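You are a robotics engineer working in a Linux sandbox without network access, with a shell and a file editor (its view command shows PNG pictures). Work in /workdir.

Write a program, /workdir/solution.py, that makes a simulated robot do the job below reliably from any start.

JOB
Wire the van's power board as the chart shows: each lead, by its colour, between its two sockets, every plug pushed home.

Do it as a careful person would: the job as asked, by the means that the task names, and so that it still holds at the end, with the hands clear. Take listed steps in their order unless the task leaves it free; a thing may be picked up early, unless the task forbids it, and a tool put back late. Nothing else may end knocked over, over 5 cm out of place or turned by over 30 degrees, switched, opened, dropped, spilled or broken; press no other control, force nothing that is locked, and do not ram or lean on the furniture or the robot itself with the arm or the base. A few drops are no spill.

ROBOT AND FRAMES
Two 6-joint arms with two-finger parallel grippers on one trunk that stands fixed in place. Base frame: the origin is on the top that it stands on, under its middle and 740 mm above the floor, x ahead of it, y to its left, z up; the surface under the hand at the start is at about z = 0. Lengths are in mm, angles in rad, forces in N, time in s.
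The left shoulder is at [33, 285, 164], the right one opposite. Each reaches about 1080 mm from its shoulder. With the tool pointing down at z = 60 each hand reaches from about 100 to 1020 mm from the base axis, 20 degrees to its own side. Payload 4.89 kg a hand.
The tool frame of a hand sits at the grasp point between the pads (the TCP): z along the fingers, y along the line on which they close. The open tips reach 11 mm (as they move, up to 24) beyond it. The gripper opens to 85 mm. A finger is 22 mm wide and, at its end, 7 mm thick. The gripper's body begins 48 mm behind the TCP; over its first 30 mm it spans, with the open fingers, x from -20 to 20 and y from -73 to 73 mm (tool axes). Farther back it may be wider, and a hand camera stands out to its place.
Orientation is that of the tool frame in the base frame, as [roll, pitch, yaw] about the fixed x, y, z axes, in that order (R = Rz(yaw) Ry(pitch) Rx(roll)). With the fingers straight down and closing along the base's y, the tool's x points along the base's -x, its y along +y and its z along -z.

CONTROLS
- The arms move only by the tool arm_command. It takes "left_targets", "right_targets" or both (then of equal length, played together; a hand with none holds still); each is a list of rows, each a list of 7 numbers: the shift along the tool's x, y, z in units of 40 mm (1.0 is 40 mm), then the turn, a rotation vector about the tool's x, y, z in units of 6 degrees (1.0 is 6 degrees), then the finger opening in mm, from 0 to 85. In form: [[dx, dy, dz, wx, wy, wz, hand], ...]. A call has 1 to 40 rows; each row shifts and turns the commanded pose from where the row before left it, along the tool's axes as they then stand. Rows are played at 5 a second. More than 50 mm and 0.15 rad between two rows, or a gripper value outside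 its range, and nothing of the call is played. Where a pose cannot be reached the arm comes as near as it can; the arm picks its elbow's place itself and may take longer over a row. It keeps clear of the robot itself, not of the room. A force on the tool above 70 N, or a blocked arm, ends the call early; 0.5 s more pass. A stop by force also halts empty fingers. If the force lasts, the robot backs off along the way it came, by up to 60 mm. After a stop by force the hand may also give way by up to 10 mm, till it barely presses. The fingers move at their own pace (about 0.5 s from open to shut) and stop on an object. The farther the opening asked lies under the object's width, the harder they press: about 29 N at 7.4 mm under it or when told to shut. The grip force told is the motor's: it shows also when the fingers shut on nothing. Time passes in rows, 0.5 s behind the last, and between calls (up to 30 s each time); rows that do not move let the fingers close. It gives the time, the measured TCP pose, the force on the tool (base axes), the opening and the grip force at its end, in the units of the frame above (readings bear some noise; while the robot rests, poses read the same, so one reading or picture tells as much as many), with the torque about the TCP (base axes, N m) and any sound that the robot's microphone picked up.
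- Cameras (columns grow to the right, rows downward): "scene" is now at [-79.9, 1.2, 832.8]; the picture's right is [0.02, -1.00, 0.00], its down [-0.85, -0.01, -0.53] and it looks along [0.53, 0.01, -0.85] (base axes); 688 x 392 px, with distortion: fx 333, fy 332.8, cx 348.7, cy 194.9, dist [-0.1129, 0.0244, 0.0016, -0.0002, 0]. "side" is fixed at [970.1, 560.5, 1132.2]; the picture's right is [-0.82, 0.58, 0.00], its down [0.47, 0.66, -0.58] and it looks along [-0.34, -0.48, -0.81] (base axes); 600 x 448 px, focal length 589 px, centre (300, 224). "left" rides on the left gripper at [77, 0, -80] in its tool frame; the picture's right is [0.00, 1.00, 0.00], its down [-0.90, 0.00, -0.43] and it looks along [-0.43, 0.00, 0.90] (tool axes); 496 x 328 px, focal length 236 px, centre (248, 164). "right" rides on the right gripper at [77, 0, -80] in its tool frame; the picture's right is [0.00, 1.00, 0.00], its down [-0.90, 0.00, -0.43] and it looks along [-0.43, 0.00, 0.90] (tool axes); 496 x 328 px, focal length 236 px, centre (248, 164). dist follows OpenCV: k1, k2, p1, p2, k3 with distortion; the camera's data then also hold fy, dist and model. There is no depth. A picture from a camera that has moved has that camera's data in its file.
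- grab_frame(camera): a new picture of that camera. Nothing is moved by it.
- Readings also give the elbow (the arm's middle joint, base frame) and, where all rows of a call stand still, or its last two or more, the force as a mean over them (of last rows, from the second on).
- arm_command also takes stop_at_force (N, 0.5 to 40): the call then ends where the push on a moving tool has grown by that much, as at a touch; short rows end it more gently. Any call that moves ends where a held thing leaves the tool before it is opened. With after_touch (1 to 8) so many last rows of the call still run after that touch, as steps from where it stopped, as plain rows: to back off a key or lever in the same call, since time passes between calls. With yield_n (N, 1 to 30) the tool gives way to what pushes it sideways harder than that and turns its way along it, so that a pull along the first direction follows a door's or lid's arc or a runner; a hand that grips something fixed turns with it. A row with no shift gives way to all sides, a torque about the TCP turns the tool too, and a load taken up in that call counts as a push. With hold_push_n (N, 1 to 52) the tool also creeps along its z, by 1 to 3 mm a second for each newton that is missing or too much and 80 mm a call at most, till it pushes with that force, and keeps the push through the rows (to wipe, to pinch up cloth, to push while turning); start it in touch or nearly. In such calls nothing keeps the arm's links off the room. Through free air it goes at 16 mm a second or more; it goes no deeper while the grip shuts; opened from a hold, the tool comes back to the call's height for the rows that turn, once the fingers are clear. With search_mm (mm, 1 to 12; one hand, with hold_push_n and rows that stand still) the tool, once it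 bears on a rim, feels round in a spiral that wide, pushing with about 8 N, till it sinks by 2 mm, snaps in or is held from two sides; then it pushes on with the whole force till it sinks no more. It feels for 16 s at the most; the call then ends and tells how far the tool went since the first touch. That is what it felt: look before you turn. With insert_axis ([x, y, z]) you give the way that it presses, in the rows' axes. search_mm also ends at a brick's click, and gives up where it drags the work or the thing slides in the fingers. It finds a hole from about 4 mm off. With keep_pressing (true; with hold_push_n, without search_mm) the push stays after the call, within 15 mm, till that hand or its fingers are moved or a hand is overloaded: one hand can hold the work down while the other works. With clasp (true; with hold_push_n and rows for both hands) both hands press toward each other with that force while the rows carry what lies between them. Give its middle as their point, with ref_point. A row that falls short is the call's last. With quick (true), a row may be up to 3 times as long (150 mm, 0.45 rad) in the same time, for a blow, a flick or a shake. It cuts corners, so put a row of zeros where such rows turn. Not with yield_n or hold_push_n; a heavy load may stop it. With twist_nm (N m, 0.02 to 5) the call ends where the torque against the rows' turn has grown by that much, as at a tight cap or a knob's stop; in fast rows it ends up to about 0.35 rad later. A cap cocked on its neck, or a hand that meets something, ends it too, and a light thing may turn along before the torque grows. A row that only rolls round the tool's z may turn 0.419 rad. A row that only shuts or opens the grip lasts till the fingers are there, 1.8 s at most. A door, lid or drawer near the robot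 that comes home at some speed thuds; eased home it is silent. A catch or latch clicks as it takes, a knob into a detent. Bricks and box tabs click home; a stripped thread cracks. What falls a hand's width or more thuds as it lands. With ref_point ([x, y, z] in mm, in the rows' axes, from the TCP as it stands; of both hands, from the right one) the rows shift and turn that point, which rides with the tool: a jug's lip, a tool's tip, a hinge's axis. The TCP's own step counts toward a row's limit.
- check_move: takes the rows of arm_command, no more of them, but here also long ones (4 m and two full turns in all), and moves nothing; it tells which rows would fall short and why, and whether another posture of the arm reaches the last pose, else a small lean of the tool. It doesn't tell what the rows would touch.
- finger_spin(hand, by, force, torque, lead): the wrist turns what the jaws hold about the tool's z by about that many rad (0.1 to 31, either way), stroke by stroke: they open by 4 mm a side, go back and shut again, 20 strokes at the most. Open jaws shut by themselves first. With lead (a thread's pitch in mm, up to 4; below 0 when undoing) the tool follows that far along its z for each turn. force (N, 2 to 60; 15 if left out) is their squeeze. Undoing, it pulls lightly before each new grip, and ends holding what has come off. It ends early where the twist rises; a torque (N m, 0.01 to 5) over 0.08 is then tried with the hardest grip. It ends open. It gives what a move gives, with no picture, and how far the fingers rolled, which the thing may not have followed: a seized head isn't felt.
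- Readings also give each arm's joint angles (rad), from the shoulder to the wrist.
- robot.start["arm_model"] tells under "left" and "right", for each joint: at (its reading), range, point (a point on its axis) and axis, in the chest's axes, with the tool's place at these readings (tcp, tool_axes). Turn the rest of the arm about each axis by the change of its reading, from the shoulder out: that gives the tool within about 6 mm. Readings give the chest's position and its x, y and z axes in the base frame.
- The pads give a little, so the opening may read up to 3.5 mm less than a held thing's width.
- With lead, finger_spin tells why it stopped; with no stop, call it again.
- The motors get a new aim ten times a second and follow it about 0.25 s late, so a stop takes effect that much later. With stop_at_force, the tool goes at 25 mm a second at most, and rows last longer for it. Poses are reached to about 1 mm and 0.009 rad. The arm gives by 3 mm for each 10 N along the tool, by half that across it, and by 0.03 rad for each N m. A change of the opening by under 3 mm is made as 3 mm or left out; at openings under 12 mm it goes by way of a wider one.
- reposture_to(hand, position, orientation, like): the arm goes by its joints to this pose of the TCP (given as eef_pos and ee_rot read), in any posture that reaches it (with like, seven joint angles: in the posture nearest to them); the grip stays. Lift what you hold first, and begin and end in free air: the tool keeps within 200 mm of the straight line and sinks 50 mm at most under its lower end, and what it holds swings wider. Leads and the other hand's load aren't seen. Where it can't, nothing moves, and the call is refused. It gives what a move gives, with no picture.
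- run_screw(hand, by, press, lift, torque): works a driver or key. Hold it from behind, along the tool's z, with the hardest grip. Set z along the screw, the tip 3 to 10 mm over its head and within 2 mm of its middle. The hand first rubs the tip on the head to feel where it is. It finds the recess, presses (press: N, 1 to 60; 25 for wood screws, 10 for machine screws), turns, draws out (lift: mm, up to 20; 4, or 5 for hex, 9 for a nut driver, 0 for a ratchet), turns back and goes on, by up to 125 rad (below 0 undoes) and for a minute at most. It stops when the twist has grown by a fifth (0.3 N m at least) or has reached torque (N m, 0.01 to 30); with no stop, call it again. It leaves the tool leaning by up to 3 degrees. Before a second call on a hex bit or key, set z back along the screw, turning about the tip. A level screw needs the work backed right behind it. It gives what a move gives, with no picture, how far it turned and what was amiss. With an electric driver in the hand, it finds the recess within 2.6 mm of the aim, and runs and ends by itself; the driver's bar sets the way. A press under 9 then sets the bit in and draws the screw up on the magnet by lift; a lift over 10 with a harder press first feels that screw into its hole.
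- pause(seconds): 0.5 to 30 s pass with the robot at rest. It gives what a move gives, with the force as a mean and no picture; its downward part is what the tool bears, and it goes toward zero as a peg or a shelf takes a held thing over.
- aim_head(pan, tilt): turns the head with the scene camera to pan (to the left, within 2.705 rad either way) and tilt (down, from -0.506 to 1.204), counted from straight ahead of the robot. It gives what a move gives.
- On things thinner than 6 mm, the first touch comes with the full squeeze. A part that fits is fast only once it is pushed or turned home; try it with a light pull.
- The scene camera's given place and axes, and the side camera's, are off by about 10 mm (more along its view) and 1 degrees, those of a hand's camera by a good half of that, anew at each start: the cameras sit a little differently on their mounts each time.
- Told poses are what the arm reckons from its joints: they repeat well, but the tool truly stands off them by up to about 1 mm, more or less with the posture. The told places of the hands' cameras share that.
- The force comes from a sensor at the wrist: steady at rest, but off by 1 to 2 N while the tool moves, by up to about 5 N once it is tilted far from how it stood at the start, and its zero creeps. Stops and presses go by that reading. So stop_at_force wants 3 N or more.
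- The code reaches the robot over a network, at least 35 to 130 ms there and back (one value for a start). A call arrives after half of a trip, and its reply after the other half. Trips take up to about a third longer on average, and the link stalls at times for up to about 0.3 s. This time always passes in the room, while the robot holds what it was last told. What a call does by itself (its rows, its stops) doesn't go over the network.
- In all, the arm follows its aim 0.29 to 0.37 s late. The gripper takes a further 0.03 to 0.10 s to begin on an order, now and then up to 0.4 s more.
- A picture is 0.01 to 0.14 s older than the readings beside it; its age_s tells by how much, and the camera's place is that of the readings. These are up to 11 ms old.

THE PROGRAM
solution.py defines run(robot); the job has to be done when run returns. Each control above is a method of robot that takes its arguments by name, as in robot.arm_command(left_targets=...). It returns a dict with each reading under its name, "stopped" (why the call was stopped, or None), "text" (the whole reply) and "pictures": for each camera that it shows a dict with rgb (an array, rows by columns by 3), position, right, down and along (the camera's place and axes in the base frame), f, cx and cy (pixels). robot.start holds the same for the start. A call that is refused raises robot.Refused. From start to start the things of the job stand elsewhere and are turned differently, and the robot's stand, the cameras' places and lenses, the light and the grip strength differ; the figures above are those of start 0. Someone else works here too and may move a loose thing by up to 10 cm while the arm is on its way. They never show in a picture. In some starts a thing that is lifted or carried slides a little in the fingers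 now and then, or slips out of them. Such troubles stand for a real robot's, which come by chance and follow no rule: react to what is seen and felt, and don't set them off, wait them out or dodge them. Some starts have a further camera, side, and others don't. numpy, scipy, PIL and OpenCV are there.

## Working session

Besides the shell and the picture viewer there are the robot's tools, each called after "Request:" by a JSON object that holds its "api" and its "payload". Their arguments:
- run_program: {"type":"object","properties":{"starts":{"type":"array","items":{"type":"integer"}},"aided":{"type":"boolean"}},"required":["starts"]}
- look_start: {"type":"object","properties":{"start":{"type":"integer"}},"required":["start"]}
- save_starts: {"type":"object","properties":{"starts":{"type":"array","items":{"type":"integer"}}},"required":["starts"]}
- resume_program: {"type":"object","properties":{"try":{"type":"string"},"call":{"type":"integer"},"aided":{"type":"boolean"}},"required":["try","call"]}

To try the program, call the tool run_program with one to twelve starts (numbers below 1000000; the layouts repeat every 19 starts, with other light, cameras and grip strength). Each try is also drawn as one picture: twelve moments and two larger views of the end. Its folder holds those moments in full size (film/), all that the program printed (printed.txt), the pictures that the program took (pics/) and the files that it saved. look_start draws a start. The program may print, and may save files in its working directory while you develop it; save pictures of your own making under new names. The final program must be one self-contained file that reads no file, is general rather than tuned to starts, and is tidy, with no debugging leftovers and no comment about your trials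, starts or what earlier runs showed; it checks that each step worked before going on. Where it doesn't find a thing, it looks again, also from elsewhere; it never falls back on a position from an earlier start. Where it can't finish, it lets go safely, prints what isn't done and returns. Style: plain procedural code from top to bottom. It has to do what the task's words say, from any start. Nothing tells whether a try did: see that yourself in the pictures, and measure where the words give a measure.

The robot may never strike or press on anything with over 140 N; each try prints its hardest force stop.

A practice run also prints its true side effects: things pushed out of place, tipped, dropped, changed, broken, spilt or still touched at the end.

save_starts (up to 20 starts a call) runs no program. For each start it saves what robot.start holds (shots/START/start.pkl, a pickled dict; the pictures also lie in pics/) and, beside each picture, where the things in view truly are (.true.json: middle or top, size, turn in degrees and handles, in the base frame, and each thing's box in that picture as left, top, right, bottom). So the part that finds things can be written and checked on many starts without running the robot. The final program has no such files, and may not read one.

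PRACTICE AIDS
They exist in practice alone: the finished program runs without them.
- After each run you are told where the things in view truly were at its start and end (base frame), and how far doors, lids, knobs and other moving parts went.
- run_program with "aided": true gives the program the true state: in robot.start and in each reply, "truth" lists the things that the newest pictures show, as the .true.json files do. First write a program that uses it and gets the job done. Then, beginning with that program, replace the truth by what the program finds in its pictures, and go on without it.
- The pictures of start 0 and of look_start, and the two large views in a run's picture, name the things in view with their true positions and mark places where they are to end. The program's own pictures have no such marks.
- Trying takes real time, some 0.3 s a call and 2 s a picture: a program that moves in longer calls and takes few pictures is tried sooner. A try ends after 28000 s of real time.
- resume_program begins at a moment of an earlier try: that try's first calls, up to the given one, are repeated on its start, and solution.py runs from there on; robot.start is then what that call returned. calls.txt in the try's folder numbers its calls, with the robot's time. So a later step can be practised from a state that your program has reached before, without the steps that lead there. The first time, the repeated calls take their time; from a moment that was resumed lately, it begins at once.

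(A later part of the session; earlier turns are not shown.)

```bash
cd /workdir && wc -l parts/*.py && cat parts/10_base.py
```

```text
  389 parts/10_base.py
  124 parts/20_board.py
   90 parts/30_chart.py
  169 parts/40_plugs.py
  259 parts/50_leads.py
  264 parts/60_insert.py
  108 parts/70_run.py
 1403 total
"""Wire the power board as its chart shows.

One hand lifts a lead by a plug, the other takes the plug that then hangs
free, and each pushes its plug into its socket.  Lengths in mm, angles in rad.
"""
import itertools
from types import SimpleNamespace

import cv2
import numpy as np
from scipy import ndimage
from scipy.optimize import least_squares, linear_sum_assignment
from scipy.spatial.transform import Rotation

HANDS = ("left", "right")
OTHER = {"left": "right", "right": "left"}
SIDE = {"left": 1, "right": -1}
UP = np.array([0.0, 0.0, 1.0])
DEG = np.pi / 180

# The board, from the middle of its fuse box: sockets, and blocks as
# x from, x to, y from, y to, top.
SOCKETS = {
    "LOAD": (-114, -106, 67), "CHARGE": (-56, -106, 67),
    "SOLAR": (36, -97, 40), "METER": (116, -97, 40),
    "IN": (-60, -26, 42), "A": (-60, 26, 42), "B": (0, -26, 42),
    "C": (0, 26, 42), "D": (60, -26, 42), "E": (60, 26, 42),
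    "FAN": (-112, 94, 40), "LAMP": (-36, 94, 40),
    "PUMP": (40, 94, 40), "PHONE": (116, 94, 40),
}
PLATE = (-152, 163, -166, 168, 12)
MODULES = [(-141, -8, -154, -80, 67), (13, 74, -154, -79, 40), (89, 150, -154, -79, 40),
           (-98, 110, -48, 48, 42), (-138, -77, 80, 156, 40), (-62, -1, 80, 156, 40),
           (14, 74, 80, 156, 40), (90, 150, 80, 156, 40)]
BLOCKS = [PLATE, *MODULES, (-58, -22, 112, 148, 58), (22, 50, 122, 144, 48), (-82, 94, -2, 2, 45)]
RING_RADII = (3.75, 8.25)
TABLE_X = (170.0, 695.0)  # from before the robot's stand to the table's front edge

# A plug, along its axis from the middle of its body; the pin points forward.
PLUG_RADIUS, BODY_HALF, PIN_TIP, SLEEVE_END = 7.0, 14.5, 23.5, -24.5
CABLE_LENGTH, CABLE_BEND, CABLE_SPAN = 354.0, 22.0, 300.0
LOOP_REACH = 110.0  # how far to one side of its sockets a wired lead's slack comes down

# The chart's sheet, and the place and scale of the board's plan on it.
CHART_WIDTH, CHART_HEIGHT, CHART_SLOPE = 420.0, 306.0, 60 * DEG
PLAN_MIDDLE, PLAN_SCALE = np.array([-70.75, 146.0, 0.0]), 0.762

# The middle of each colour's range of hues at middling brightness and half its width, in degrees.
HUES = {"red": (-1, 13), "orange": (24, 12), "yellow": (54, 18),
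        "green": (128, 30), "blue": (221, 29), "purple": (281, 29)}
COLOURS = (*HUES, "white")

# A hand's pose is (x, y, z, yaw, tilt): the place of the shut finger tips, the
# bearing of the camera's side of the hand, and how far the fingers point that
# way from straight down.  The fingers always close along a level line.
TIPS = np.array([0.0, 0.0, 24.0])
LENS = np.array([77.0, 0.0, -80.0])
LENS_TILT = 25.4 * DEG
OPEN_FINGERS = ((75, 20), (175, 170))  # where they show, in pixels aside and down from the middle
PICK_TILT = 60 * DEG
PLUG_TILT = PICK_TILT - 90 * DEG
PICK_COSTS = {60: 0, 0: 1, 30: 2, -20: 3, -30: 4, 180: 14, 210: 15, 225: 16}  # by the grip's angle in degrees
CARRY_HEIGHT = 260.0  # clears the arches of plugged cables
ARM_GAP = 30.0
HAND_BALLS = np.array([  # x, y, z in the tool frame, and radius
    (0, 0, -5, 16), (0, 30, -35, 18), (0, -30, -35, 18), (0, 45, -62, 22), (0, -45, -62, 22),
    (0, 0, -65, 24), (0, 0, -120, 42), (0, 0, -160, 44), (0, 0, -200, 44), (0, 0, -245, 50),
    (-44, 12, -97, 16), (-44, -12, -97, 16), (80, 10, -97, 20), (80, -10, -97, 20)], float)


class Trouble(Exception):
    """A step did not work."""


class Missed(Trouble):
    """The fingers shut on no plug."""


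# ---------------------------------------------------------------- geometry

def unit(v):
    return np.asarray(v, float) / np.linalg.norm(v, axis=-1, keepdims=True)


def level(bearing):
    return np.array([np.cos(bearing), np.sin(bearing), 0.0])


def bearing_of(v):
    return np.arctan2(v[1], v[0])


def wrap(angle):
    return (angle + np.pi) % (2 * np.pi) - np.pi


def turned(yaw):
    return Rotation.from_rotvec(yaw * UP).as_matrix()


def tool_axes(yaw, tilt):
    x = np.cos(tilt) * level(yaw) + np.sin(tilt) * UP
    z = np.sin(tilt) * level(yaw) - np.cos(tilt) * UP
    return np.column_stack([x, level(yaw - np.pi / 2), z])


def tool_frame(pose):
    axes = tool_axes(pose[3], pose[4])
    return pose[:3] - axes @ TIPS, axes


def pose_with(tool_point, place, yaw, tilt):
    """The pose that brings a point of the tool frame to a place."""
    return np.r_[place + tool_axes(yaw, tilt) @ (TIPS - tool_point), yaw, tilt]


def viewing_pose(target, distance, yaw, tilt):
    """The pose that shows a target in the part of the picture that the fingers leave free."""
    sight = tool_axes(yaw, tilt - LENS_TILT + 10 * DEG)[:, 2]
    return pose_with(LENS, target - distance * sight, yaw, tilt)


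def shifted(pose, shift):
    return pose + np.r_[shift, 0, 0]


def on_board(job, points):
    return job.board[:3] + np.asarray(points, float) @ turned(job.board[3]).T


def grip_point(grip, along):
    """A point on a held plug's axis, in the tool frame."""
    return grip.centre + along * np.array([np.cos(grip.angle), 0, np.sin(grip.angle)])


def held_point(job, hand, pose, along):
    tcp, axes = tool_frame(pose)
    return tcp + axes @ grip_point(job.held[hand], along)


def plugged_ends(job):
    return [name for name, colour in job.plugged.items() if colour == job.colour]


def chart_axes(chart):
    """Right, up the slope and out of the sheet, for a chart at (x, y, yaw) of its foot."""
    slope = np.sin(CHART_SLOPE) * UP - np.cos(CHART_SLOPE) * level(chart[2])
    right = level(chart[2] + np.pi / 2)
    return np.column_stack([right, slope, np.cross(right, slope)])


# ---------------------------------------------------------------- reach and clearance

def arm_posture(job, hand, pose):
    """The six joint angles for a pose and balls that fill the arm, or None out of reach."""
    upper, fore, offset, wrist_link, tool_length = 425.0, 392.0, 134.0, 100.0, 242.0
    side, base = SIDE[hand], job.base[hand]
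    tcp, axes = tool_frame(pose)
    wrist = tcp - tool_length * axes[:, 2]
    radius = np.hypot(*(wrist - base)[:2])
    if radius < 1.5 * offset:
        return None
    pan = bearing_of(wrist - base) + side * np.arcsin(offset / radius)
    ahead, inward = level(pan), level(pan - side * np.pi / 2)
    link = unit(side * np.cross(inward, axes[:, 2]))
    knuckle = wrist - wrist_link * link
    out, high = (knuckle - base) @ ahead, knuckle[2] - base[2]
    cosine = (out ** 2 + high ** 2 - upper ** 2 - fore ** 2) / (2 * upper * fore)
    if abs(cosine) > 0.97:
        return None
    bend = np.arccos(cosine)
    lift = np.arctan2(out, high) - np.arctan2(fore * np.sin(bend), upper + fore * cosine)
    joints = np.array([-side * pan, lift, bend, lift + bend + np.arctan2(link[2], link @ ahead),
                       np.arccos(inward @ axes[:, 2]),
                       side * np.arctan2(-link @ axes[:, 1], -link @ axes[:, 0])])
    low, top = job.limits[hand].T
    if np.any(joints < low + 0.08) or np.any(joints > top - 0.08) or np.sin(joints[4]) < 0.3:
        return None
    elbow = base + upper * (np.sin(lift) * ahead + np.cos(lift) * UP)
    links = [(base + 138 * inward, elbow + 138 * inward, 40, 43),
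             (elbow + 150 * inward, elbow, 4, 64),
             (elbow + 7 * inward, knuckle - 127 * inward, 12, 44),
             (knuckle - 140 * inward, knuckle, 4, 48), (knuckle - 20 * link, wrist, 4, 48)]
    rows = [np.c_[np.linspace(a, b, n), np.full(n, r)] for a, b, n, r in links]
    balls = np.vstack(rows + [np.c_[tcp + HAND_BALLS[:, :3] @ axes.T, HAND_BALLS[:, 3]]])
    return SimpleNamespace(joints=joints, centres=balls[:, :3], radii=balls[:, 3], forearm=rows[2][:, :3])


def box_distance(points, low, high):
    return np.linalg.norm(points - np.clip(points, low, high), axis=-1)


def board_distance(job, points):
    local = (points - job.board[:3]) @ turned(job.board[3])
    return np.min([box_distance(local, (x0, y0, -50), (x1, y1, top))
                   for x0, x1, y0, y1, top in BLOCKS], axis=0)


def chart_distance(job, points):
    local = (points - np.r_[job.chart[:2], 0]) @ chart_axes(job.chart)
    half = CHART_WIDTH / 2 + job.chart_doubt
    return box_distance(local, (-half, 0, -4), (half, CHART_HEIGHT, 0))


def clearance(job, poses):
    """The room to spare round the arms in these poses; below 0 they come too near something."""
    room, arms = [], []
    for hand, pose in poses.items():
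        posture = arm_posture(job, hand, pose)
        if posture is None:
            return -1000.0
        centres, radii = posture.centres, posture.radii
        arms.append((centres, radii))
        room.append(chart_distance(job, centres) - radii - 3)
        room.append(chart_distance(job, posture.forearm) - 108)
        room.append(centres[:, 2] - radii)
        if job.board is not None:
            room.append(board_distance(job, centres) - radii)
        for name in job.plugged:
            foot = on_board(job, SOCKETS[name])
            between_fingers = np.linalg.norm(foot[:2] - pose[:2]) < 12
            if not between_fingers:
                room.append(box_distance(centres, foot, foot + 30 * UP) - radii - PLUG_RADIUS)
    if len(arms) == 2:
        (a, a_radii), (b, b_radii) = arms
        room.append(np.linalg.norm(a[:, None] - b, axis=2) - a_radii[:, None] - b_radii - ARM_GAP)
    return min(r.min() for r in room)


def slack(job, poses):
    """How much farther the plugs of the lead in hand could part before its cable is taut."""
    ends = [held_point(job, hand, poses[hand], -40) for hand in job.held]
    ends += [on_board(job, SOCKETS[name]) + 55 * UP for name in plugged_ends(job)]
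    return CABLE_SPAN - (np.linalg.norm(ends[0] - ends[1]) if len(ends) == 2 else 0)


# ---------------------------------------------------------------- moving

def measured_frame(job, hand):
    return (np.array(job.reading[hand + "_eef_pos"], float),
            Rotation.from_euler("xyz", job.reading[hand + "_ee_rot"]).as_matrix())


def unwound(job, hand, pose):
    """The pose with its yaw counted so that the wrist never turns through its end stop."""
    posture = arm_posture(job, hand, pose)
    near = np.pi if posture is None else np.pi + SIDE[hand] * (posture.joints[5] - posture.joints[0])
    return np.r_[pose[:3], near + wrap(pose[3] - near), pose[4]]


def adopt_measured_pose(job, hand):
    tcp, axes = job.aim[hand] = measured_frame(job, hand)
    yaw = bearing_of(axes[:, 1]) + np.pi / 2
    tilt = np.arctan2(axes[:, 2] @ level(yaw), -axes[2, 2])
    job.pose[hand] = unwound(job, hand, np.r_[tcp + axes @ TIPS, yaw, tilt])


def true_up(job, hand):
    """Reckon further moves from where a hand that rests in free air is measured to be."""
    job.aim[hand] = measured_frame(job, hand)[0], job.aim[hand][1]


def steps_between(job, start, goals, step, eased=False):
    """Poses of both hands, about a step apart, on the straight way to the goals."""
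    start = {h: unwound(job, h, start[h]) for h in HANDS}
    change = {h: unwound(job, h, goals.get(h, start[h])) - start[h] for h in HANDS}
    length = max(max(np.linalg.norm(c[:3]) / step, np.hypot(c[3], c[4]) / 0.13)
                 for c in change.values())
    count = max(1, int(np.ceil(length * (1.5 if eased else 1))))
    shares = np.arange(1, count + 1) / count
    if eased:
        shares = shares ** 2 * (3 - 2 * shares)
    return [{h: start[h] + s * change[h] for h in HANDS} for s in shares]


def way_is_clear(job, stations):
    here = dict(job.pose)
    least_room, least_slack = min(0, clearance(job, here) - 2), min(0, slack(job, here) - 2)
    for goals in stations:
        steps = steps_between(job, here, goals, 25)
        if any(slack(job, poses) < least_slack or clearance(job, poses) < least_room
               for poses in reversed(steps)):
            return False
        here = steps[-1]
    return True


def play(job, steps, hands, **options):
    """Send poses to the arms as rows; give the reason if that was stopped."""
    for first in range(0, len(steps), 40):
        rows = {hand + "_targets": [] for hand in hands}
        for poses, hand in itertools.product(steps[first:first + 40], hands):
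            (tcp, axes), aim = job.aim[hand], tool_frame(poses[hand])
            turn = Rotation.from_matrix(axes.T @ aim[1]).as_rotvec()
            row = np.r_[(aim[0] - tcp) @ axes / 40, turn / (6 * DEG), job.opening[hand]]
            rows[hand + "_targets"].append(row.tolist())
            job.aim[hand], job.pose[hand] = aim, poses[hand]
        try:
            reply = job.robot.arm_command(**rows, **options)
        except job.robot.Refused as refusal:
            reply = {**job.reading, "text": "", "stopped": f"refused: {refusal}"}
        if "snap" in reply["text"]:
            job.before_snap = job.reading
        job.reading, stopped = reply, reply["stopped"]
        short = any(np.linalg.norm(measured_frame(job, h)[0] - job.aim[h][0]) > 15 for h in hands)
        if stopped or short:
            for hand in hands:
                adopt_measured_pose(job, hand)
            return stopped or "the arm fell short"
    return None


def move(job, *stations, step=40, eased=False, **options):
    """Move straight through stations, each a dict of poses by hand."""
    steps = [dict(job.pose)]
    for goals in stations:
        steps += steps_between(job, steps[-1], goals, step, eased)
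    hands = [h for h in HANDS if any(h in goals for goals in stations)]
    return play(job, steps[1:], hands, **options)


def raised(pose, height=CARRY_HEIGHT):
    return shifted(pose, max(0, height - pose[2]) * UP)


def possible_ways(job, goals):
    """Lists of stations that lead to the goals, over the top unless these are near; plain ones first."""
    if not job.plugged or all(np.linalg.norm((p - job.pose[h])[:2]) < 90 for h, p in goals.items()):
        yield [goals]
    for height in (CARRY_HEIGHT, 150):
        rise, over = ({h: raised(poses[h], height) for h in goals} for poses in (job.pose, goals))
        yield [rise, over, goals]
        for back, lean in itertools.product((0, 80, 160, -80), (1, 0)):
            yield [rise, *({h: p * (1, 1, 1, 1, lean) - (back, 0, 0, 0, 0) for h, p in poses.items()}
                           for poses in (rise, over)), over, goals]
        yield [rise, {h: rest_pose(job, h) for h in goals}, over, goals]
    random = np.random.default_rng(0)
    for _ in range(60):
        detour = {h: (unwound(job, h, p) + job.pose[h]) / 2 + random.normal(0, (90, 90, 60, 0.6, 0.4))
                  for h, p in goals.items()}
        yield [rise, {h: raised(p, 150) for h, p in detour.items()}, over, goals]


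def find_way(job, goals):
    if clearance(job, goals) < 0 or clearance(job, {**job.pose, **goals}) < min(0, clearance(job, job.pose)):
        return None
    return next((way for way in possible_ways(job, goals) if way_is_clear(job, way)), None)


def travel(job, goals, **options):
    if all(np.allclose(unwound(job, h, pose), job.pose[h]) for h, pose in goals.items()):
        return
    way = find_way(job, goals)
    if way is None:
        raise Trouble("no clear way for the arms")
    stopped = move(job, *way, **options)
    if stopped:
        raise Trouble(stopped)


def set_fingers(job, hand, opening):
    job.opening[hand] = opening
    play(job, [dict(job.pose)], [hand])
    return job.reading[hand + "_gripper_width"]


def rest_pose(job, hand):
    return np.r_[job.base[hand][:2] + (440, -SIDE[hand] * 40), 280, np.pi, 0]


def new_job(robot):
    """Everything that is known about the robot and the work, filled in as it goes on."""
    start = robot.start
    job = SimpleNamespace(
        robot=robot, reading=start, pose={}, aim={}, base={}, limits={},
        opening={h: 85.0 for h in HANDS}, mount={h: np.zeros(6) for h in HANDS},
        balance={h: np.ones(3) for h in HANDS},
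        board=None, chart=np.array([300.0, 0.0, 0.0]), chart_doubt=100.0,
        wiring=None, overviews=[], tried=[],
        colour=None, plugged={}, loose=set(), held={}, before_snap=None,
        retries={name: 0 for name in SOCKETS})
    for hand in HANDS:
        model = start["arm_model"][hand]
        job.base[hand] = np.add(model["point"][0], start["chest position"])
        job.limits[hand] = np.delete(np.array(model["range"]), 2, axis=0)
        adopt_measured_pose(job, hand)
    return job
```

```bash
cd /workdir && cat parts/50_leads.py
```

```text
# ---------------------------------------------------------------- picking a lead up

def grip_on(job, hand, plug):
    """How a plug lies in the plane of a hand's fingers."""
    tcp, axes = measured_frame(job, hand)
    x, _, z = plug.axis @ axes
    return SimpleNamespace(centre=(plug.centre - tcp) @ axes * (1, 0, 1),
                           angle=np.pi / 2 - np.arctan2(x, z), misses=0)


def times_tried(job, pose):
    """How often a grasp much like this one has failed since the last that worked."""
    return sum(np.linalg.norm((pose - old) * (1, 1, 1, 50, 100)) < 15 for old in job.tried)


def grasp(job, hand, pose, plug):
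    """Go straight to a pose and take the plug there, or else nudge aside what is in the way."""
    before, opening = job.pose[hand], job.opening[hand]
    true_up(job, hand)
    touched = move(job, {hand: pose}, step=10, stop_at_force=10)
    blocked = np.linalg.norm((job.pose[hand] - pose)[:3]) > 3
    if touched and not blocked:
        move(job, {hand: shifted(job.pose[hand], unit((before - pose)[:3]))})
    if blocked or not 11.5 < set_fingers(job, hand, 0) < 15.2:
        set_fingers(job, hand, opening + 18)
        move(job, {hand: before}, step=10)
        raise Trouble("the fingers met something") if blocked else Missed("the fingers missed the plug")
    job.held[hand] = grip_on(job, hand, plug)
    job.tried.clear()


def check_grips(job):
    lost = [hand for hand in job.held if job.reading[hand + "_gripper_width"] < 2]
    for hand in lost:
        del job.held[hand]
    if lost:
        raise Trouble("a plug slipped out of the fingers")


def lift_clear(job, hand):
    """Rise to carrying height, stepping aside wherever a cable holds the hand back."""
    for swing in (np.pi, np.pi / 2, -np.pi / 2, 0):
        low = job.pose[hand]
        if low[2] > CARRY_HEIGHT - 1 or not move(job, {hand: raised(low)}, step=10, stop_at_force=6):
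            return
        eased = raised(low, job.pose[hand][2] - 30)
        move(job, {hand: eased}, step=10)
        aside = {hand: shifted(eased, 50 * level(eased[3] + swing))}
        if way_is_clear(job, [aside]):
            move(job, aside, step=10, stop_at_force=6)
    raise Trouble("the hand is caught in a cable")


def nearer_first(job, place):
    return HANDS if place[1] > job.board[1] else HANDS[::-1]


def make_room_for(job, hand, place):
    """Park the other hand, farther off if this one is to work on its side of the table."""
    other = OTHER[hand]
    spots = [shifted(rest_pose(job, other), (-back, SIDE[other] * out, up))
             for back, out, up in ((0, 0, 0), (130, 130, 120), (170, 80, 160), (170, 30, 200))]
    if abs(spots[0][1] - place[1]) < 200:
        spots = spots[1:] + spots[:1]
    travel(job, {other: next((spot for spot in spots if find_way(job, {other: spot})), job.pose[other])})


def look_down(job, target, distance):
    """A view of a place on the table from above, or None."""
    for hand in nearer_first(job, target):
        make_room_for(job, hand, target)
        job.opening[hand] = 85
        view = look_from(job, hand, [
            viewing_pose(target, distance, np.pi + SIDE[hand] * turn * DEG, tilt * DEG)
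            for tilt, turn in itertools.product((15, 0, 30, -15), (90, 60, 120, 30, 0, -45, -90))])
        if view:
            return view
    return None


def survey_table(job, outs):
    views = [look_down(job, on_board(job, (x, side * out, 0)), 260)
             for side, out, x in itertools.product((1, -1), outs, (-80, 90))]
    job.overviews = [view for view in views if view]


def find_lead(job):
    """The plugs of the lead on the table, from a fresh close view, each with its clutter."""
    for outs in ((), (280,), (220, 400)):
        if outs:
            survey_table(job, outs)
        seen = [plug for view in job.overviews
                for plug in lying_plugs(job, view, job.colour, view.position, 260)]
        for rough in sorted(seen, key=lambda plug: -plug.score)[:2 if outs else 1]:
            view = look_down(job, rough.centre, 190)
            plugs = lying_plugs(job, view, job.colour, rough.centre, 130) if view else []
            for plug in plugs:
                plug.clutter = clutter(view, plug)
            if plugs:
                return plugs
    raise Trouble("the lead was not found")


def picking_pose(plug, turn, angle):
    """The pose that takes a lying plug at an angle to the tool's x; from pi on, from the pin's side."""
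    flip = np.pi * (angle > np.pi / 2)
    tilt = angle - flip
    return np.r_[plug.centre[:2], 1 + 11 * abs(np.sin(tilt)), bearing_of(plug.axis) + turn + flip, tilt]


def plan_pick(job, plugs):
    """The best way to pick one of the plugs: (hand, plug, turn off its axis, angle)."""
    options = []
    for hand, plug, turn, (angle, cost) in itertools.product(
            HANDS, plugs, np.array([0, 10, -10, 25, -25]) * DEG, PICK_COSTS.items()):
        pose = picking_pose(plug, turn, angle * DEG)
        if all(clearance(job, {hand: raised(pose, height)}) > 1 for height in (0, 100, CARRY_HEIGHT)):
            far = hand != nearer_first(job, plug.centre)[0]
            cost += 7 * far + 15 * abs(turn) + 100 * plug.clutter + 3 * times_tried(job, pose)
            options.append((cost, (hand, plug, turn, angle * DEG)))
    if not options:
        raise Trouble("the plugs are out of reach")
    return min(options, key=lambda option: option[0])[1]


def pick_up(job):
    hand, plug, turn, angle = plan_pick(job, find_lead(job))
    job.tried.append(picking_pose(plug, turn, angle))
    make_room_for(job, hand, plug.centre)
    job.opening[hand] = 85
    travel(job, {hand: shifted(job.tried[-1], 30 * UP)})
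    plugs = lying_plugs(job, look(job, hand), job.colour, plug.centre, 8, least=0.3)
    if not plugs or plugs[0].axis @ plug.axis < 0.97:
        raise Trouble("the plug is no longer where it was")
    pose = picking_pose(plugs[0], turn, angle)
    set_fingers(job, hand, (24 if plug.clutter < 0.05 else 19) + 20 * abs(turn))
    move(job, {hand: shifted(pose, 22 * UP)})
    grasp(job, hand, pose, plugs[0])


# ---------------------------------------------------------------- taking the second plug

def holding_pose(job, holder, spot, yaw):
    """The holder's pose that lets the free plug hang at a spot."""
    grip = job.held[holder]
    rise = np.arcsin(np.sin(grip.angle - PLUG_TILT))
    arch = rise + np.pi / 2
    ahead = -SLEEVE_END * np.cos(rise) + CABLE_BEND * (1 - np.cos(arch))
    ahead *= 1 if grip.angle < 120 * DEG else -1
    drop = CABLE_LENGTH + CABLE_BEND * (np.sin(arch) - arch) - SLEEVE_END * (1 - np.sin(rise))
    return pose_with(grip.centre, spot + ahead * level(yaw) + drop * UP, yaw, PLUG_TILT)


def facing_pose(place, yaw, back, above=0):
    return np.r_[place + back * level(yaw) + above * UP, yaw, PLUG_TILT]


def side_looks(spot, yaw, back=70):
    return [facing_pose(spot, yaw + swing * DEG, back, 55) for swing in (-30, 30)]


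def plan_hang(job, holder):
    """A spot beside the board where both hands can work: (spot, holder's pose, taker's yaw)."""
    taker, near = OTHER[holder], SIDE[nearer_first(job, job.pose[holder])[0]]
    for side, out, height, turn, x in itertools.product(
            (near, -near), (250, 210), (210, 170, 130), np.array([90, 65, 40]) * DEG, (0, -50, 50)):
        spot, yaw = on_board(job, (x, side * out, height)), np.pi - SIDE[taker] * max(turn, 70 * DEG)
        top = holding_pose(job, holder, spot, np.pi - SIDE[holder] * turn)
        if all(clearance(job, {holder: top, taker: pose}) > 6
               for pose in [facing_pose(spot, yaw, -20), *side_looks(spot, yaw)]):
            return spot, top, yaw
    raise Trouble("there is no room to hand the lead over")


def hoist(job, holder, top):
    """Raise the lead off its place before carrying it to the pose where it is to hang."""
    make_room_for(job, holder, job.pose[holder])
    here = job.pose[holder]
    for share, angles in itertools.product((0, 0.5, 1), (here[3:], (here[3], 0), top[3:])):
        high = {holder: np.r_[here[:2] + share * (top - here)[:2], top[2], angles]}
        if way_is_clear(job, [high]):
            move(job, high, step=35, eased=True)
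            break
    check_grips(job)
    travel(job, {holder: top}, step=35, eased=True)
    check_grips(job)


def carry_side_by_side(job):
    for x, turn in itertools.product((0, -40), (80, 60, 40)):
        goals = {hand: np.r_[on_board(job, (x, SIDE[hand] * 100, 340)),
                             np.pi - SIDE[hand] * turn * DEG, PLUG_TILT] for hand in HANDS}
        if way_is_clear(job, [goals]):
            move(job, goals, step=30)
            break
    check_grips(job)


def backed(pose):
    return shifted(pose, 25 * level(pose[3]))


def taking_pose(job, taker, plug, yaw):
    """The pose that takes a hanging plug, which may lean, at the best angle for plugging it in."""
    options = []
    for swing, tilt in itertools.product(np.arange(-30, 31, 15) * DEG, np.arange(-63, -20, 3) * DEG):
        pose = np.r_[plug.centre, yaw + swing, tilt]
        if all(clearance(job, {**job.pose, taker: p}) > 1 for p in (pose, backed(pose))):
            x, y, z = plug.axis @ tool_frame(pose)[1]
            cost = abs(np.arctan2(z, x) - PICK_TILT) + 0.3 * abs(y) + 0.15 * abs(swing)
            options.append((cost + 0.2 * times_tried(job, pose), pose))
    if not options:
        raise Trouble("the hanging plug is out of reach")
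    return min(options, key=lambda option: option[0])[1]


def find_free_plug(job, taker, spot, yaw):
    """The plug that hangs near a spot, and the views that show it."""
    job.opening[taker] = 85
    for turn, back in ((0, 70), (20, 110), (-20, 110)):
        views = [look_from(job, taker, [pose]) for pose in side_looks(spot, yaw + turn * DEG, back)]
        check_grips(job)
        plug = hanging_plug(views, job.colour, spot) if all(views) else None
        if plug:
            return plug, views
    raise Trouble("the hanging plug was not found")


def take_free_plug(job):
    """Lift the lead till its free plug hangs, and take that with the other hand."""
    holder, = job.held
    taker = OTHER[holder]
    spot, top, yaw = plan_hang(job, holder)
    if np.linalg.norm((top - job.pose[holder])[:3]) > 5:
        hoist(job, holder, top)
    plug, views = find_free_plug(job, taker, spot, yaw)
    job.tried.append(taking_pose(job, taker, plug, yaw))
    job.opening[taker] = 44
    travel(job, {taker: backed(job.tried[-1])})
    views.append(look(job, taker))
    plug = refine_plug(views, plug_layers(views, job.colour), plug.centre, plug.axis, np.eye(3))
    if plug.scores.min() < 0.35:
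        raise Trouble("the hanging plug has moved")
    grasp(job, taker, np.r_[plug.centre, job.pose[taker][3:]], plug)
    carry_side_by_side(job)


def let_hang(job, hand):
    """Let go of one plug so that it hangs from the other hand, to be taken anew."""
    carry_side_by_side(job)
    spot, top, yaw = plan_hang(job, OTHER[hand])
    above = 25 + 50 * (1 - np.sin(job.held[hand].angle - PLUG_TILT))
    travel(job, {OTHER[hand]: top, hand: facing_pose(spot, yaw, 25, above)}, step=30)
    check_grips(job)
    del job.held[hand]
    set_fingers(job, hand, 85)
    move(job, {hand: facing_pose(spot, yaw, 80, above + 20)}, step=20)
```

```bash
cd /workdir && cat parts/60_insert.py parts/70_run.py
```

```text
# ---------------------------------------------------------------- plugging in

def plugging_pose(job, hand, name, yaw, height):
    """The pose that holds a plug upright with its pin's tip at a height over a socket."""
    grip = job.held.get(hand, SimpleNamespace(centre=TIPS, angle=PICK_TILT))
    return pose_with(grip_point(grip, PIN_TIP), on_board(job, SOCKETS[name]) + height * UP,
                     yaw, grip.angle - np.pi / 2)


def shoulder_pose(job, name, yaw):
    """The pose with the finger tips just over a plug that stands part way in a socket."""
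    return np.r_[on_board(job, SOCKETS[name]) + 39 * UP, yaw, 0]


def working_yaws(job, hand, name):
    """The yaws at which a hand has room to work at a socket, the most comfortable first."""
    socket = on_board(job, SOCKETS[name])
    yaws = np.pi - SIDE[hand] * np.array([60, 80, 40, 100, 120, 20, 140, 0, 160]) * DEG
    return [yaw for yaw in yaws
            if all(clearance(job, {hand: np.r_[socket + height * UP, yaw, tilt]}) > 4
                   for height, tilt in ((14, PLUG_TILT), (200, PLUG_TILT), (28, 0)))]


def watching_poses(hand, over):
    """Poses from which the other hand sees the side of this hand's plug, past its own fingers."""
    for swing, side in itertools.product((100, 85, 115, 130), (SIDE[hand], -SIDE[hand])):
        yield pose_with(np.array([0, 100 * side, 85]), over[:3], over[3] + side * swing * DEG, PLUG_TILT)


def plan_plugging(job, hand, name):
    """Poses with the plug high over its socket and the other hand watching it, or None.

    Every other try turns the plug so that its cable leaves toward the lead's other socket.
    """
    yaws = working_yaws(job, hand, name)
    if job.retries[name] % 2:
        middle = on_board(job, [SOCKETS[end] for end in job.wiring[job.colour]]).mean(axis=0)
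        yaws.sort(key=lambda yaw: level(yaw) @ (middle - on_board(job, SOCKETS[name])))
    for height, yaw in itertools.product((CARRY_HEIGHT, 220), yaws):
        home = plugging_pose(job, hand, name, yaw, -10)
        for watch in watching_poses(hand, raised(home, height)):
            goals = {hand: raised(home, height), OTHER[hand]: watch}
            down, on_top = {**goals, hand: home}, {**goals, hand: shoulder_pose(job, name, yaw)}
            room = min(clearance(job, down), slack(job, down), clearance(job, on_top) + ARM_GAP / 2)
            if room > 0 and find_way(job, goals):
                return goals
    return None


def fit_for_plugging(grip):
    """Whether a plug stands well enough out of the fingers to be pushed in."""
    ahead = (grip.centre - TIPS) @ (grip_point(grip, 1) - grip.centre)
    return 46 * DEG < grip.angle < 95 * DEG and -10 < ahead < 11 and grip.misses < 2


def beyond(change, doubt):
    """The part of a measured change that is more than the measure's doubt."""
    return change * (1 - doubt / max(np.linalg.norm(change), doubt))


def measure_grip(job, hand):
    """Look how the plug sits in the fingers, in case it has slid."""
    plug = held_plug(job, hand, [look(job, hand), look(job, OTHER[hand])])
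    if plug is None:
        return
    grip, seen = job.held[hand], grip_on(job, hand, plug)
    pin = grip_point(grip, PIN_TIP)
    pin += beyond(grip_point(seen, PIN_TIP) - pin, 1.5)
    grip.angle += beyond(seen.angle - grip.angle, 6 * DEG)
    grip.centre = grip.centre + pin - grip_point(grip, PIN_TIP)


def offset_from(job, hand, tool_point, name):
    """Where a point of the tool frame is, from the mouth of a socket."""
    tcp, axes = measured_frame(job, hand)
    return tcp + axes @ tool_point - on_board(job, SOCKETS[name])


def feel(job, hand, shift):
    """Shift the hand a little and give the force on it once it rests."""
    play(job, [{**job.pose, hand: shifted(job.pose[hand], shift)}] * 2, [hand])
    return np.array(job.reading[hand + "_ft_force"])


def ease_off(job, hand, load):
    """Take the load off a plug and tell how it stands.

    It snaps home with a jerk, the longer the greater the load, whereas a cable
    under it is springy and holds it up.
    """
    pressed = measured_frame(job, hand)[0]
    feel(job, hand, 0.9 * (pressed - job.aim[hand][0]))
    height = measured_frame(job, hand)[0][2]
    if job.before_snap:
        jerk = job.before_snap[hand + "_eef_pos"][2] - height
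        return "home" if jerk > max(0.8, load / 22) else "held up"
    return "part way in" if height - pressed[2] < 1 else "held up"


def wiggle(job, hand):
    """Sway the hand to all sides, to free a plug that is wedged aslant."""
    pose = job.pose[hand]
    sways = [(4, 0, 0), (-3, 0, 0), (0, 0, 0), (0, 2.5, 0), (0, -2.5, 0), (0, 0, 0)]
    move(job, *({hand: shifted(pose, turned(pose[3]) @ sway)} for sway in sways), step=1.3)


def is_caught(job, hand):
    """Whether the pin is held from both sides."""
    aside = level(job.pose[hand][3] + np.pi / 2)
    there, back, _ = [feel(job, hand, shift * aside) @ aside for shift in (1.5, -3, 1.5)]
    return back - there > 3


def press(job, hand, limit):
    """Push down by small steps, giving way sideways; tell how the plug stands, or None beside the hole."""
    zero, force, heights, job.before_snap = feel(job, hand, 0 * UP), 0 * UP, [], None
    for _ in range(30):
        snapped = job.before_snap is not None
        force = feel(job, hand, np.r_[0.15 * force[:2], -1.6]) - zero
        if force[2] > 2:
            heights.append(measured_frame(job, hand)[0][2])
        sunk = heights[0] - heights[-1] if heights else 0
        if force[2] > (11 if snapped or sunk < 0.9 else limit):
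            break
    stand = ease_off(job, hand, force[2])
    return stand if job.before_snap or (sunk > 1.5 and is_caught(job, hand)) else None


def touch(job, hand, pose):
    """Lower the pin till it touches and draw it back by 2 mm; give how far over the pose it touched."""
    high, near, low = ({hand: shifted(pose, height * UP)} for height in (16, 5, -8))
    move(job, high, step=25, eased=True)
    check_grips(job)
    true_up(job, hand)
    if not move(job, near, step=3, stop_at_force=6):
        move(job, low, step=0.6, stop_at_force=4)
    feel(job, hand, 2 * UP)
    true_up(job, hand)
    return job.pose[hand][2] - 2 - pose[2]


def touch_down(job, hand, name, yaw):
    """Feel for the bare board round a socket.

    Give the pose that holds the pin just over the hole, and whether a cable lies there.
    """
    mouth, heights = plugging_pose(job, hand, name, yaw, 0), []
    spots = [shifted(mouth, 7 * level(yaw + swing * DEG)) for swing in (0, 120, 240)]
    for spot in spots:
        heights.append(touch(job, hand, spot))
        if heights[-1] < 1.6:
            break
    if heights[-1] > min(heights) + 0.7:
        touch(job, hand, spots[np.argmin(heights)])
    return np.r_[mouth[:2], job.pose[hand][2], mouth[3:]], np.ptp(heights) > 2


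def sweep_socket(job, hand, name, hover, reach):
    """Circle with the pin just over the board, to push aside cables that the plug would pinch."""
    foot, stations = on_board(job, SOCKETS[name]) + 9 * UP, []
    for bearing in hover[3] + np.arange(-180, 181, 30) * DEG:
        shifts = [radius * level(bearing) for radius in range(reach, 0, -2)]
        stations += [{hand: shifted(hover, shift)} for shift in shifts
                     if board_distance(job, foot + shift) > PLUG_RADIUS + 0.5
                     and clearance(job, {hand: shifted(hover, shift)}) > 0][:1]
    if move(job, *stations, {hand: hover}, step=5, stop_at_force=5):
        move(job, {hand: shifted(job.pose[hand], 4 * UP)}, {hand: shifted(hover, 4 * UP)}, step=5)


def start_plug(job, hand, name, yaw):
    """Feel for the hole with the pin, and push as hard as the grip can hold."""
    hover, cable_felt = touch_down(job, hand, name, yaw)
    if cable_felt or job.retries[name]:
        sweep_socket(job, hand, name, hover, 28)
    elif job.plugged and not job.held[hand].misses:
        sweep_socket(job, hand, name, hover, 16)
    for ahead, aside in ((0, 0), (1.7, 0), (-1.7, 0), (0, 1.4), (0, -1.4), (3.4, 0), (-3.4, 0),
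                         (1.7, 1.4), (1.7, -1.4), (-1.7, 1.4), (-1.7, -1.4)):
        spot = shifted(hover, turned(yaw) @ (ahead, aside, 0))
        move(job, {hand: raised(job.pose[hand], hover[2])}, {hand: spot}, step=2)
        check_grips(job)
        stand = press(job, hand, 0.65 * job.reading[hand + "_gripper_force"])
        if stand:
            return stand
    job.held[hand].misses += 1
    raise Trouble("the pin did not find " + name)


def press_on_shoulder(job, hand, name, yaw):
    """Push a plug that stands part way in its socket home, with the finger tips on its top."""
    before, above = job.pose[hand], shoulder_pose(job, name, yaw)
    move(job, {hand: above}, step=4)
    set_fingers(job, hand, 8)
    zero, force = feel(job, hand, 0 * UP), 0 * UP
    limit = 45 if job.retries[name] > 1 else 28
    for _ in range(16):
        centring = 0.05 * force[:2] - 0.7 * offset_from(job, hand, TIPS, name)[:2]
        force = feel(job, hand, np.r_[centring, -2.5]) - zero
        if force[2] > 20 and not job.before_snap:
            wiggle(job, hand)
        if force[2] > limit or job.before_snap:
            break
    for _ in range(2):
        force = feel(job, hand, np.r_[0.25 * force[:2], -1.2 * (force[2] < 24)]) - zero
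    stand = ease_off(job, hand, force[2])
    set_fingers(job, hand, 24)
    move(job, {hand: before}, step=4)
    return stand


def plug_in(job, hand, name, goals):
    """Push a held plug home and let it go; one that will not go home is noted, to be done over."""
    travel(job, goals, step=30)
    check_grips(job)
    measure_grip(job, hand)
    yaw = goals[hand][3]
    if not fit_for_plugging(job.held[hand]):
        raise Trouble("the plug has slid in the fingers")
    stand = start_plug(job, hand, name, yaw)
    del job.held[hand]
    job.plugged[name] = job.colour
    set_fingers(job, hand, 24)
    if stand == "part way in":
        stand = press_on_shoulder(job, hand, name, yaw)
    move(job, {hand: shifted(job.pose[hand], 25 * UP + 20 * level(yaw))}, step=10)
    if stand != "home":
        job.loose.add(name)
        raise Trouble(f"the plug is {stand} at {name}")


def strike(job, name):
    """Note that a socket is empty again."""
    del job.plugged[name]
    job.loose.discard(name)
    job.retries[name] += 1


def pull_out(job, hand, name, goals):
    """Take the plug that stands in a socket and draw it out."""
    plug = SimpleNamespace(centre=on_board(job, SOCKETS[name]) + BODY_HALF * UP, axis=-UP)
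    job.opening[hand], yaw = 26, goals[hand][3]
    travel(job, goals, step=30)
    move(job, {hand: facing_pose(plug.centre, yaw, 20, 45)}, step=25, eased=True)
    move(job, {hand: facing_pose(plug.centre, yaw, 20, 8)}, step=5, stop_at_force=8)
    try:
        grasp(job, hand, facing_pose(plug.centre, yaw, -3), plug)
    except Missed:
        strike(job, name)
        raise
    strike(job, name)
    zero, force = feel(job, hand, 0 * UP), 0 * UP
    for _ in range(11):
        force = feel(job, hand, np.r_[0.15 * force[:2], 2.5]) - zero


def unplug(job, name):
    """Take a plug back out of its socket with a free hand."""
    for hand in nearer_first(job, on_board(job, SOCKETS[name])):
        goals = None if hand in job.held else plan_plugging(job, hand, name)
        if goals:
            return pull_out(job, hand, name, goals)
    raise Trouble("there is no room at " + name)


# ---------------------------------------------------------------- the job

def plug_next(job, free):
    """Plug a held plug into a free socket, leaving the other hand one that it can reach."""
    middle = np.mean([SOCKETS[name][1] for name in free])
    pairs = [(SIDE[hand] * (SOCKETS[name][1] - middle) < 0, abs(SOCKETS[name][1]), hand, name)
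             for hand, name in itertools.product(job.held, free)]
    for _, _, hand, name in sorted(pairs, key=lambda pair: pair[:2]):
        if all(working_yaws(job, OTHER[hand], other) for other in free if other != name):
            goals = plan_plugging(job, hand, name)
            if goals:
                return plug_in(job, hand, name, goals)
    for grip in job.held.values():
        grip.misses += 1
    raise Trouble("there is no room at " + " or ".join(free))


def next_step(job):
    """Do the one thing that brings the lead in hand nearer to being wired."""
    for hand in HANDS:
        lift_clear(job, hand)
    check_grips(job)
    ends = job.wiring[job.colour]
    free = [name for name in ends if name not in job.plugged]
    loose = [name for name in ends if name in job.loose]
    askew = [hand for hand, grip in job.held.items() if not fit_for_plugging(grip)]
    if loose:
        unplug(job, loose[0])
    elif len(job.held) == len(free) and not askew:
        plug_next(job, free)
    elif len(job.held) == 2:
        let_hang(job, askew[0])
    elif len(free) == 1:
        unplug(job, *plugged_ends(job))
    elif job.held:
        take_free_plug(job)
    else:
        pick_up(job)


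def is_wired(job, colour):
    return all(name in job.plugged and name not in job.loose for name in job.wiring[colour])


def let_go(job):
    """Lower what the hands hold as far as there is room, and open them there."""
    while job.held:
        lower = {hand: shifted(job.pose[hand], -20 * UP) for hand in job.held}
        if not way_is_clear(job, [lower]) or move(job, lower, step=4, stop_at_force=5):
            job.held = {}
            for hand in lower:
                set_fingers(job, hand, 30)


def wire_lead(job, colour):
    """Wire one lead; after too many setbacks, leave it for later."""
    job.colour, setbacks = colour, 0
    for _ in range(36):
        if is_wired(job, colour) or (setbacks > 5 and not job.held):
            break
        try:
            next_step(job)
        except Trouble as trouble:
            print(f"{colour} lead: {trouble}")
            setbacks += 1
    let_go(job)


def check_board(job):
    """Strike the sockets that show empty from the list of plugged ones."""
    for hand in HANDS:
        lift_clear(job, hand)
    for side in (1, -1):
        view = look_down(job, on_board(job, (0, 60 * side, 40)), 330)
        for name in list(job.plugged) if view else ():
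            if ring_scores(view, on_board(job, SOCKETS[name]), 2, 2, 0.25).max() > 0.6:
                print(f"{job.plugged[name]} lead: it has come out of {name}")
                strike(job, name)


def wiring_order(job):
    """Far leads first, but none whose slack would come down on a socket that is still needed."""
    ends = {colour: np.array([SOCKETS[name] for name in names]) for colour, names in job.wiring.items()}
    waiting = sorted(COLOURS, key=lambda colour: -ends[colour][:, 0].sum())
    while waiting:
        needed, rooms = np.vstack([ends[colour] for colour in waiting]), []
        for a, b in (ends[colour] for colour in waiting):
            tips = (a + b) / 2 + np.outer((LOOP_REACH, -LOOP_REACH), unit(np.cross(b - a, UP)))
            rooms.append(min(30, np.linalg.norm((tips[:, None] - needed)[..., :2], axis=2).min()))
        yield waiting.pop(np.argmax(rooms))


def run(robot):
    job = new_job(robot)
    try:
        survey(job)
        for _ in range(3):
            for colour in wiring_order(job):
                wire_lead(job, colour)
            check_board(job)
            if all(is_wired(job, colour) for colour in COLOURS):
                break
        for hand in HANDS:
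            travel(job, {hand: rest_pose(job, hand)})
    except Trouble as trouble:
        print(f"Stopped: {trouble}")
    missing = [colour for colour in COLOURS if not job.wiring or not is_wired(job, colour)]
    print("Not wired: " + ", ".join(missing) if missing else "All leads are wired.")
```

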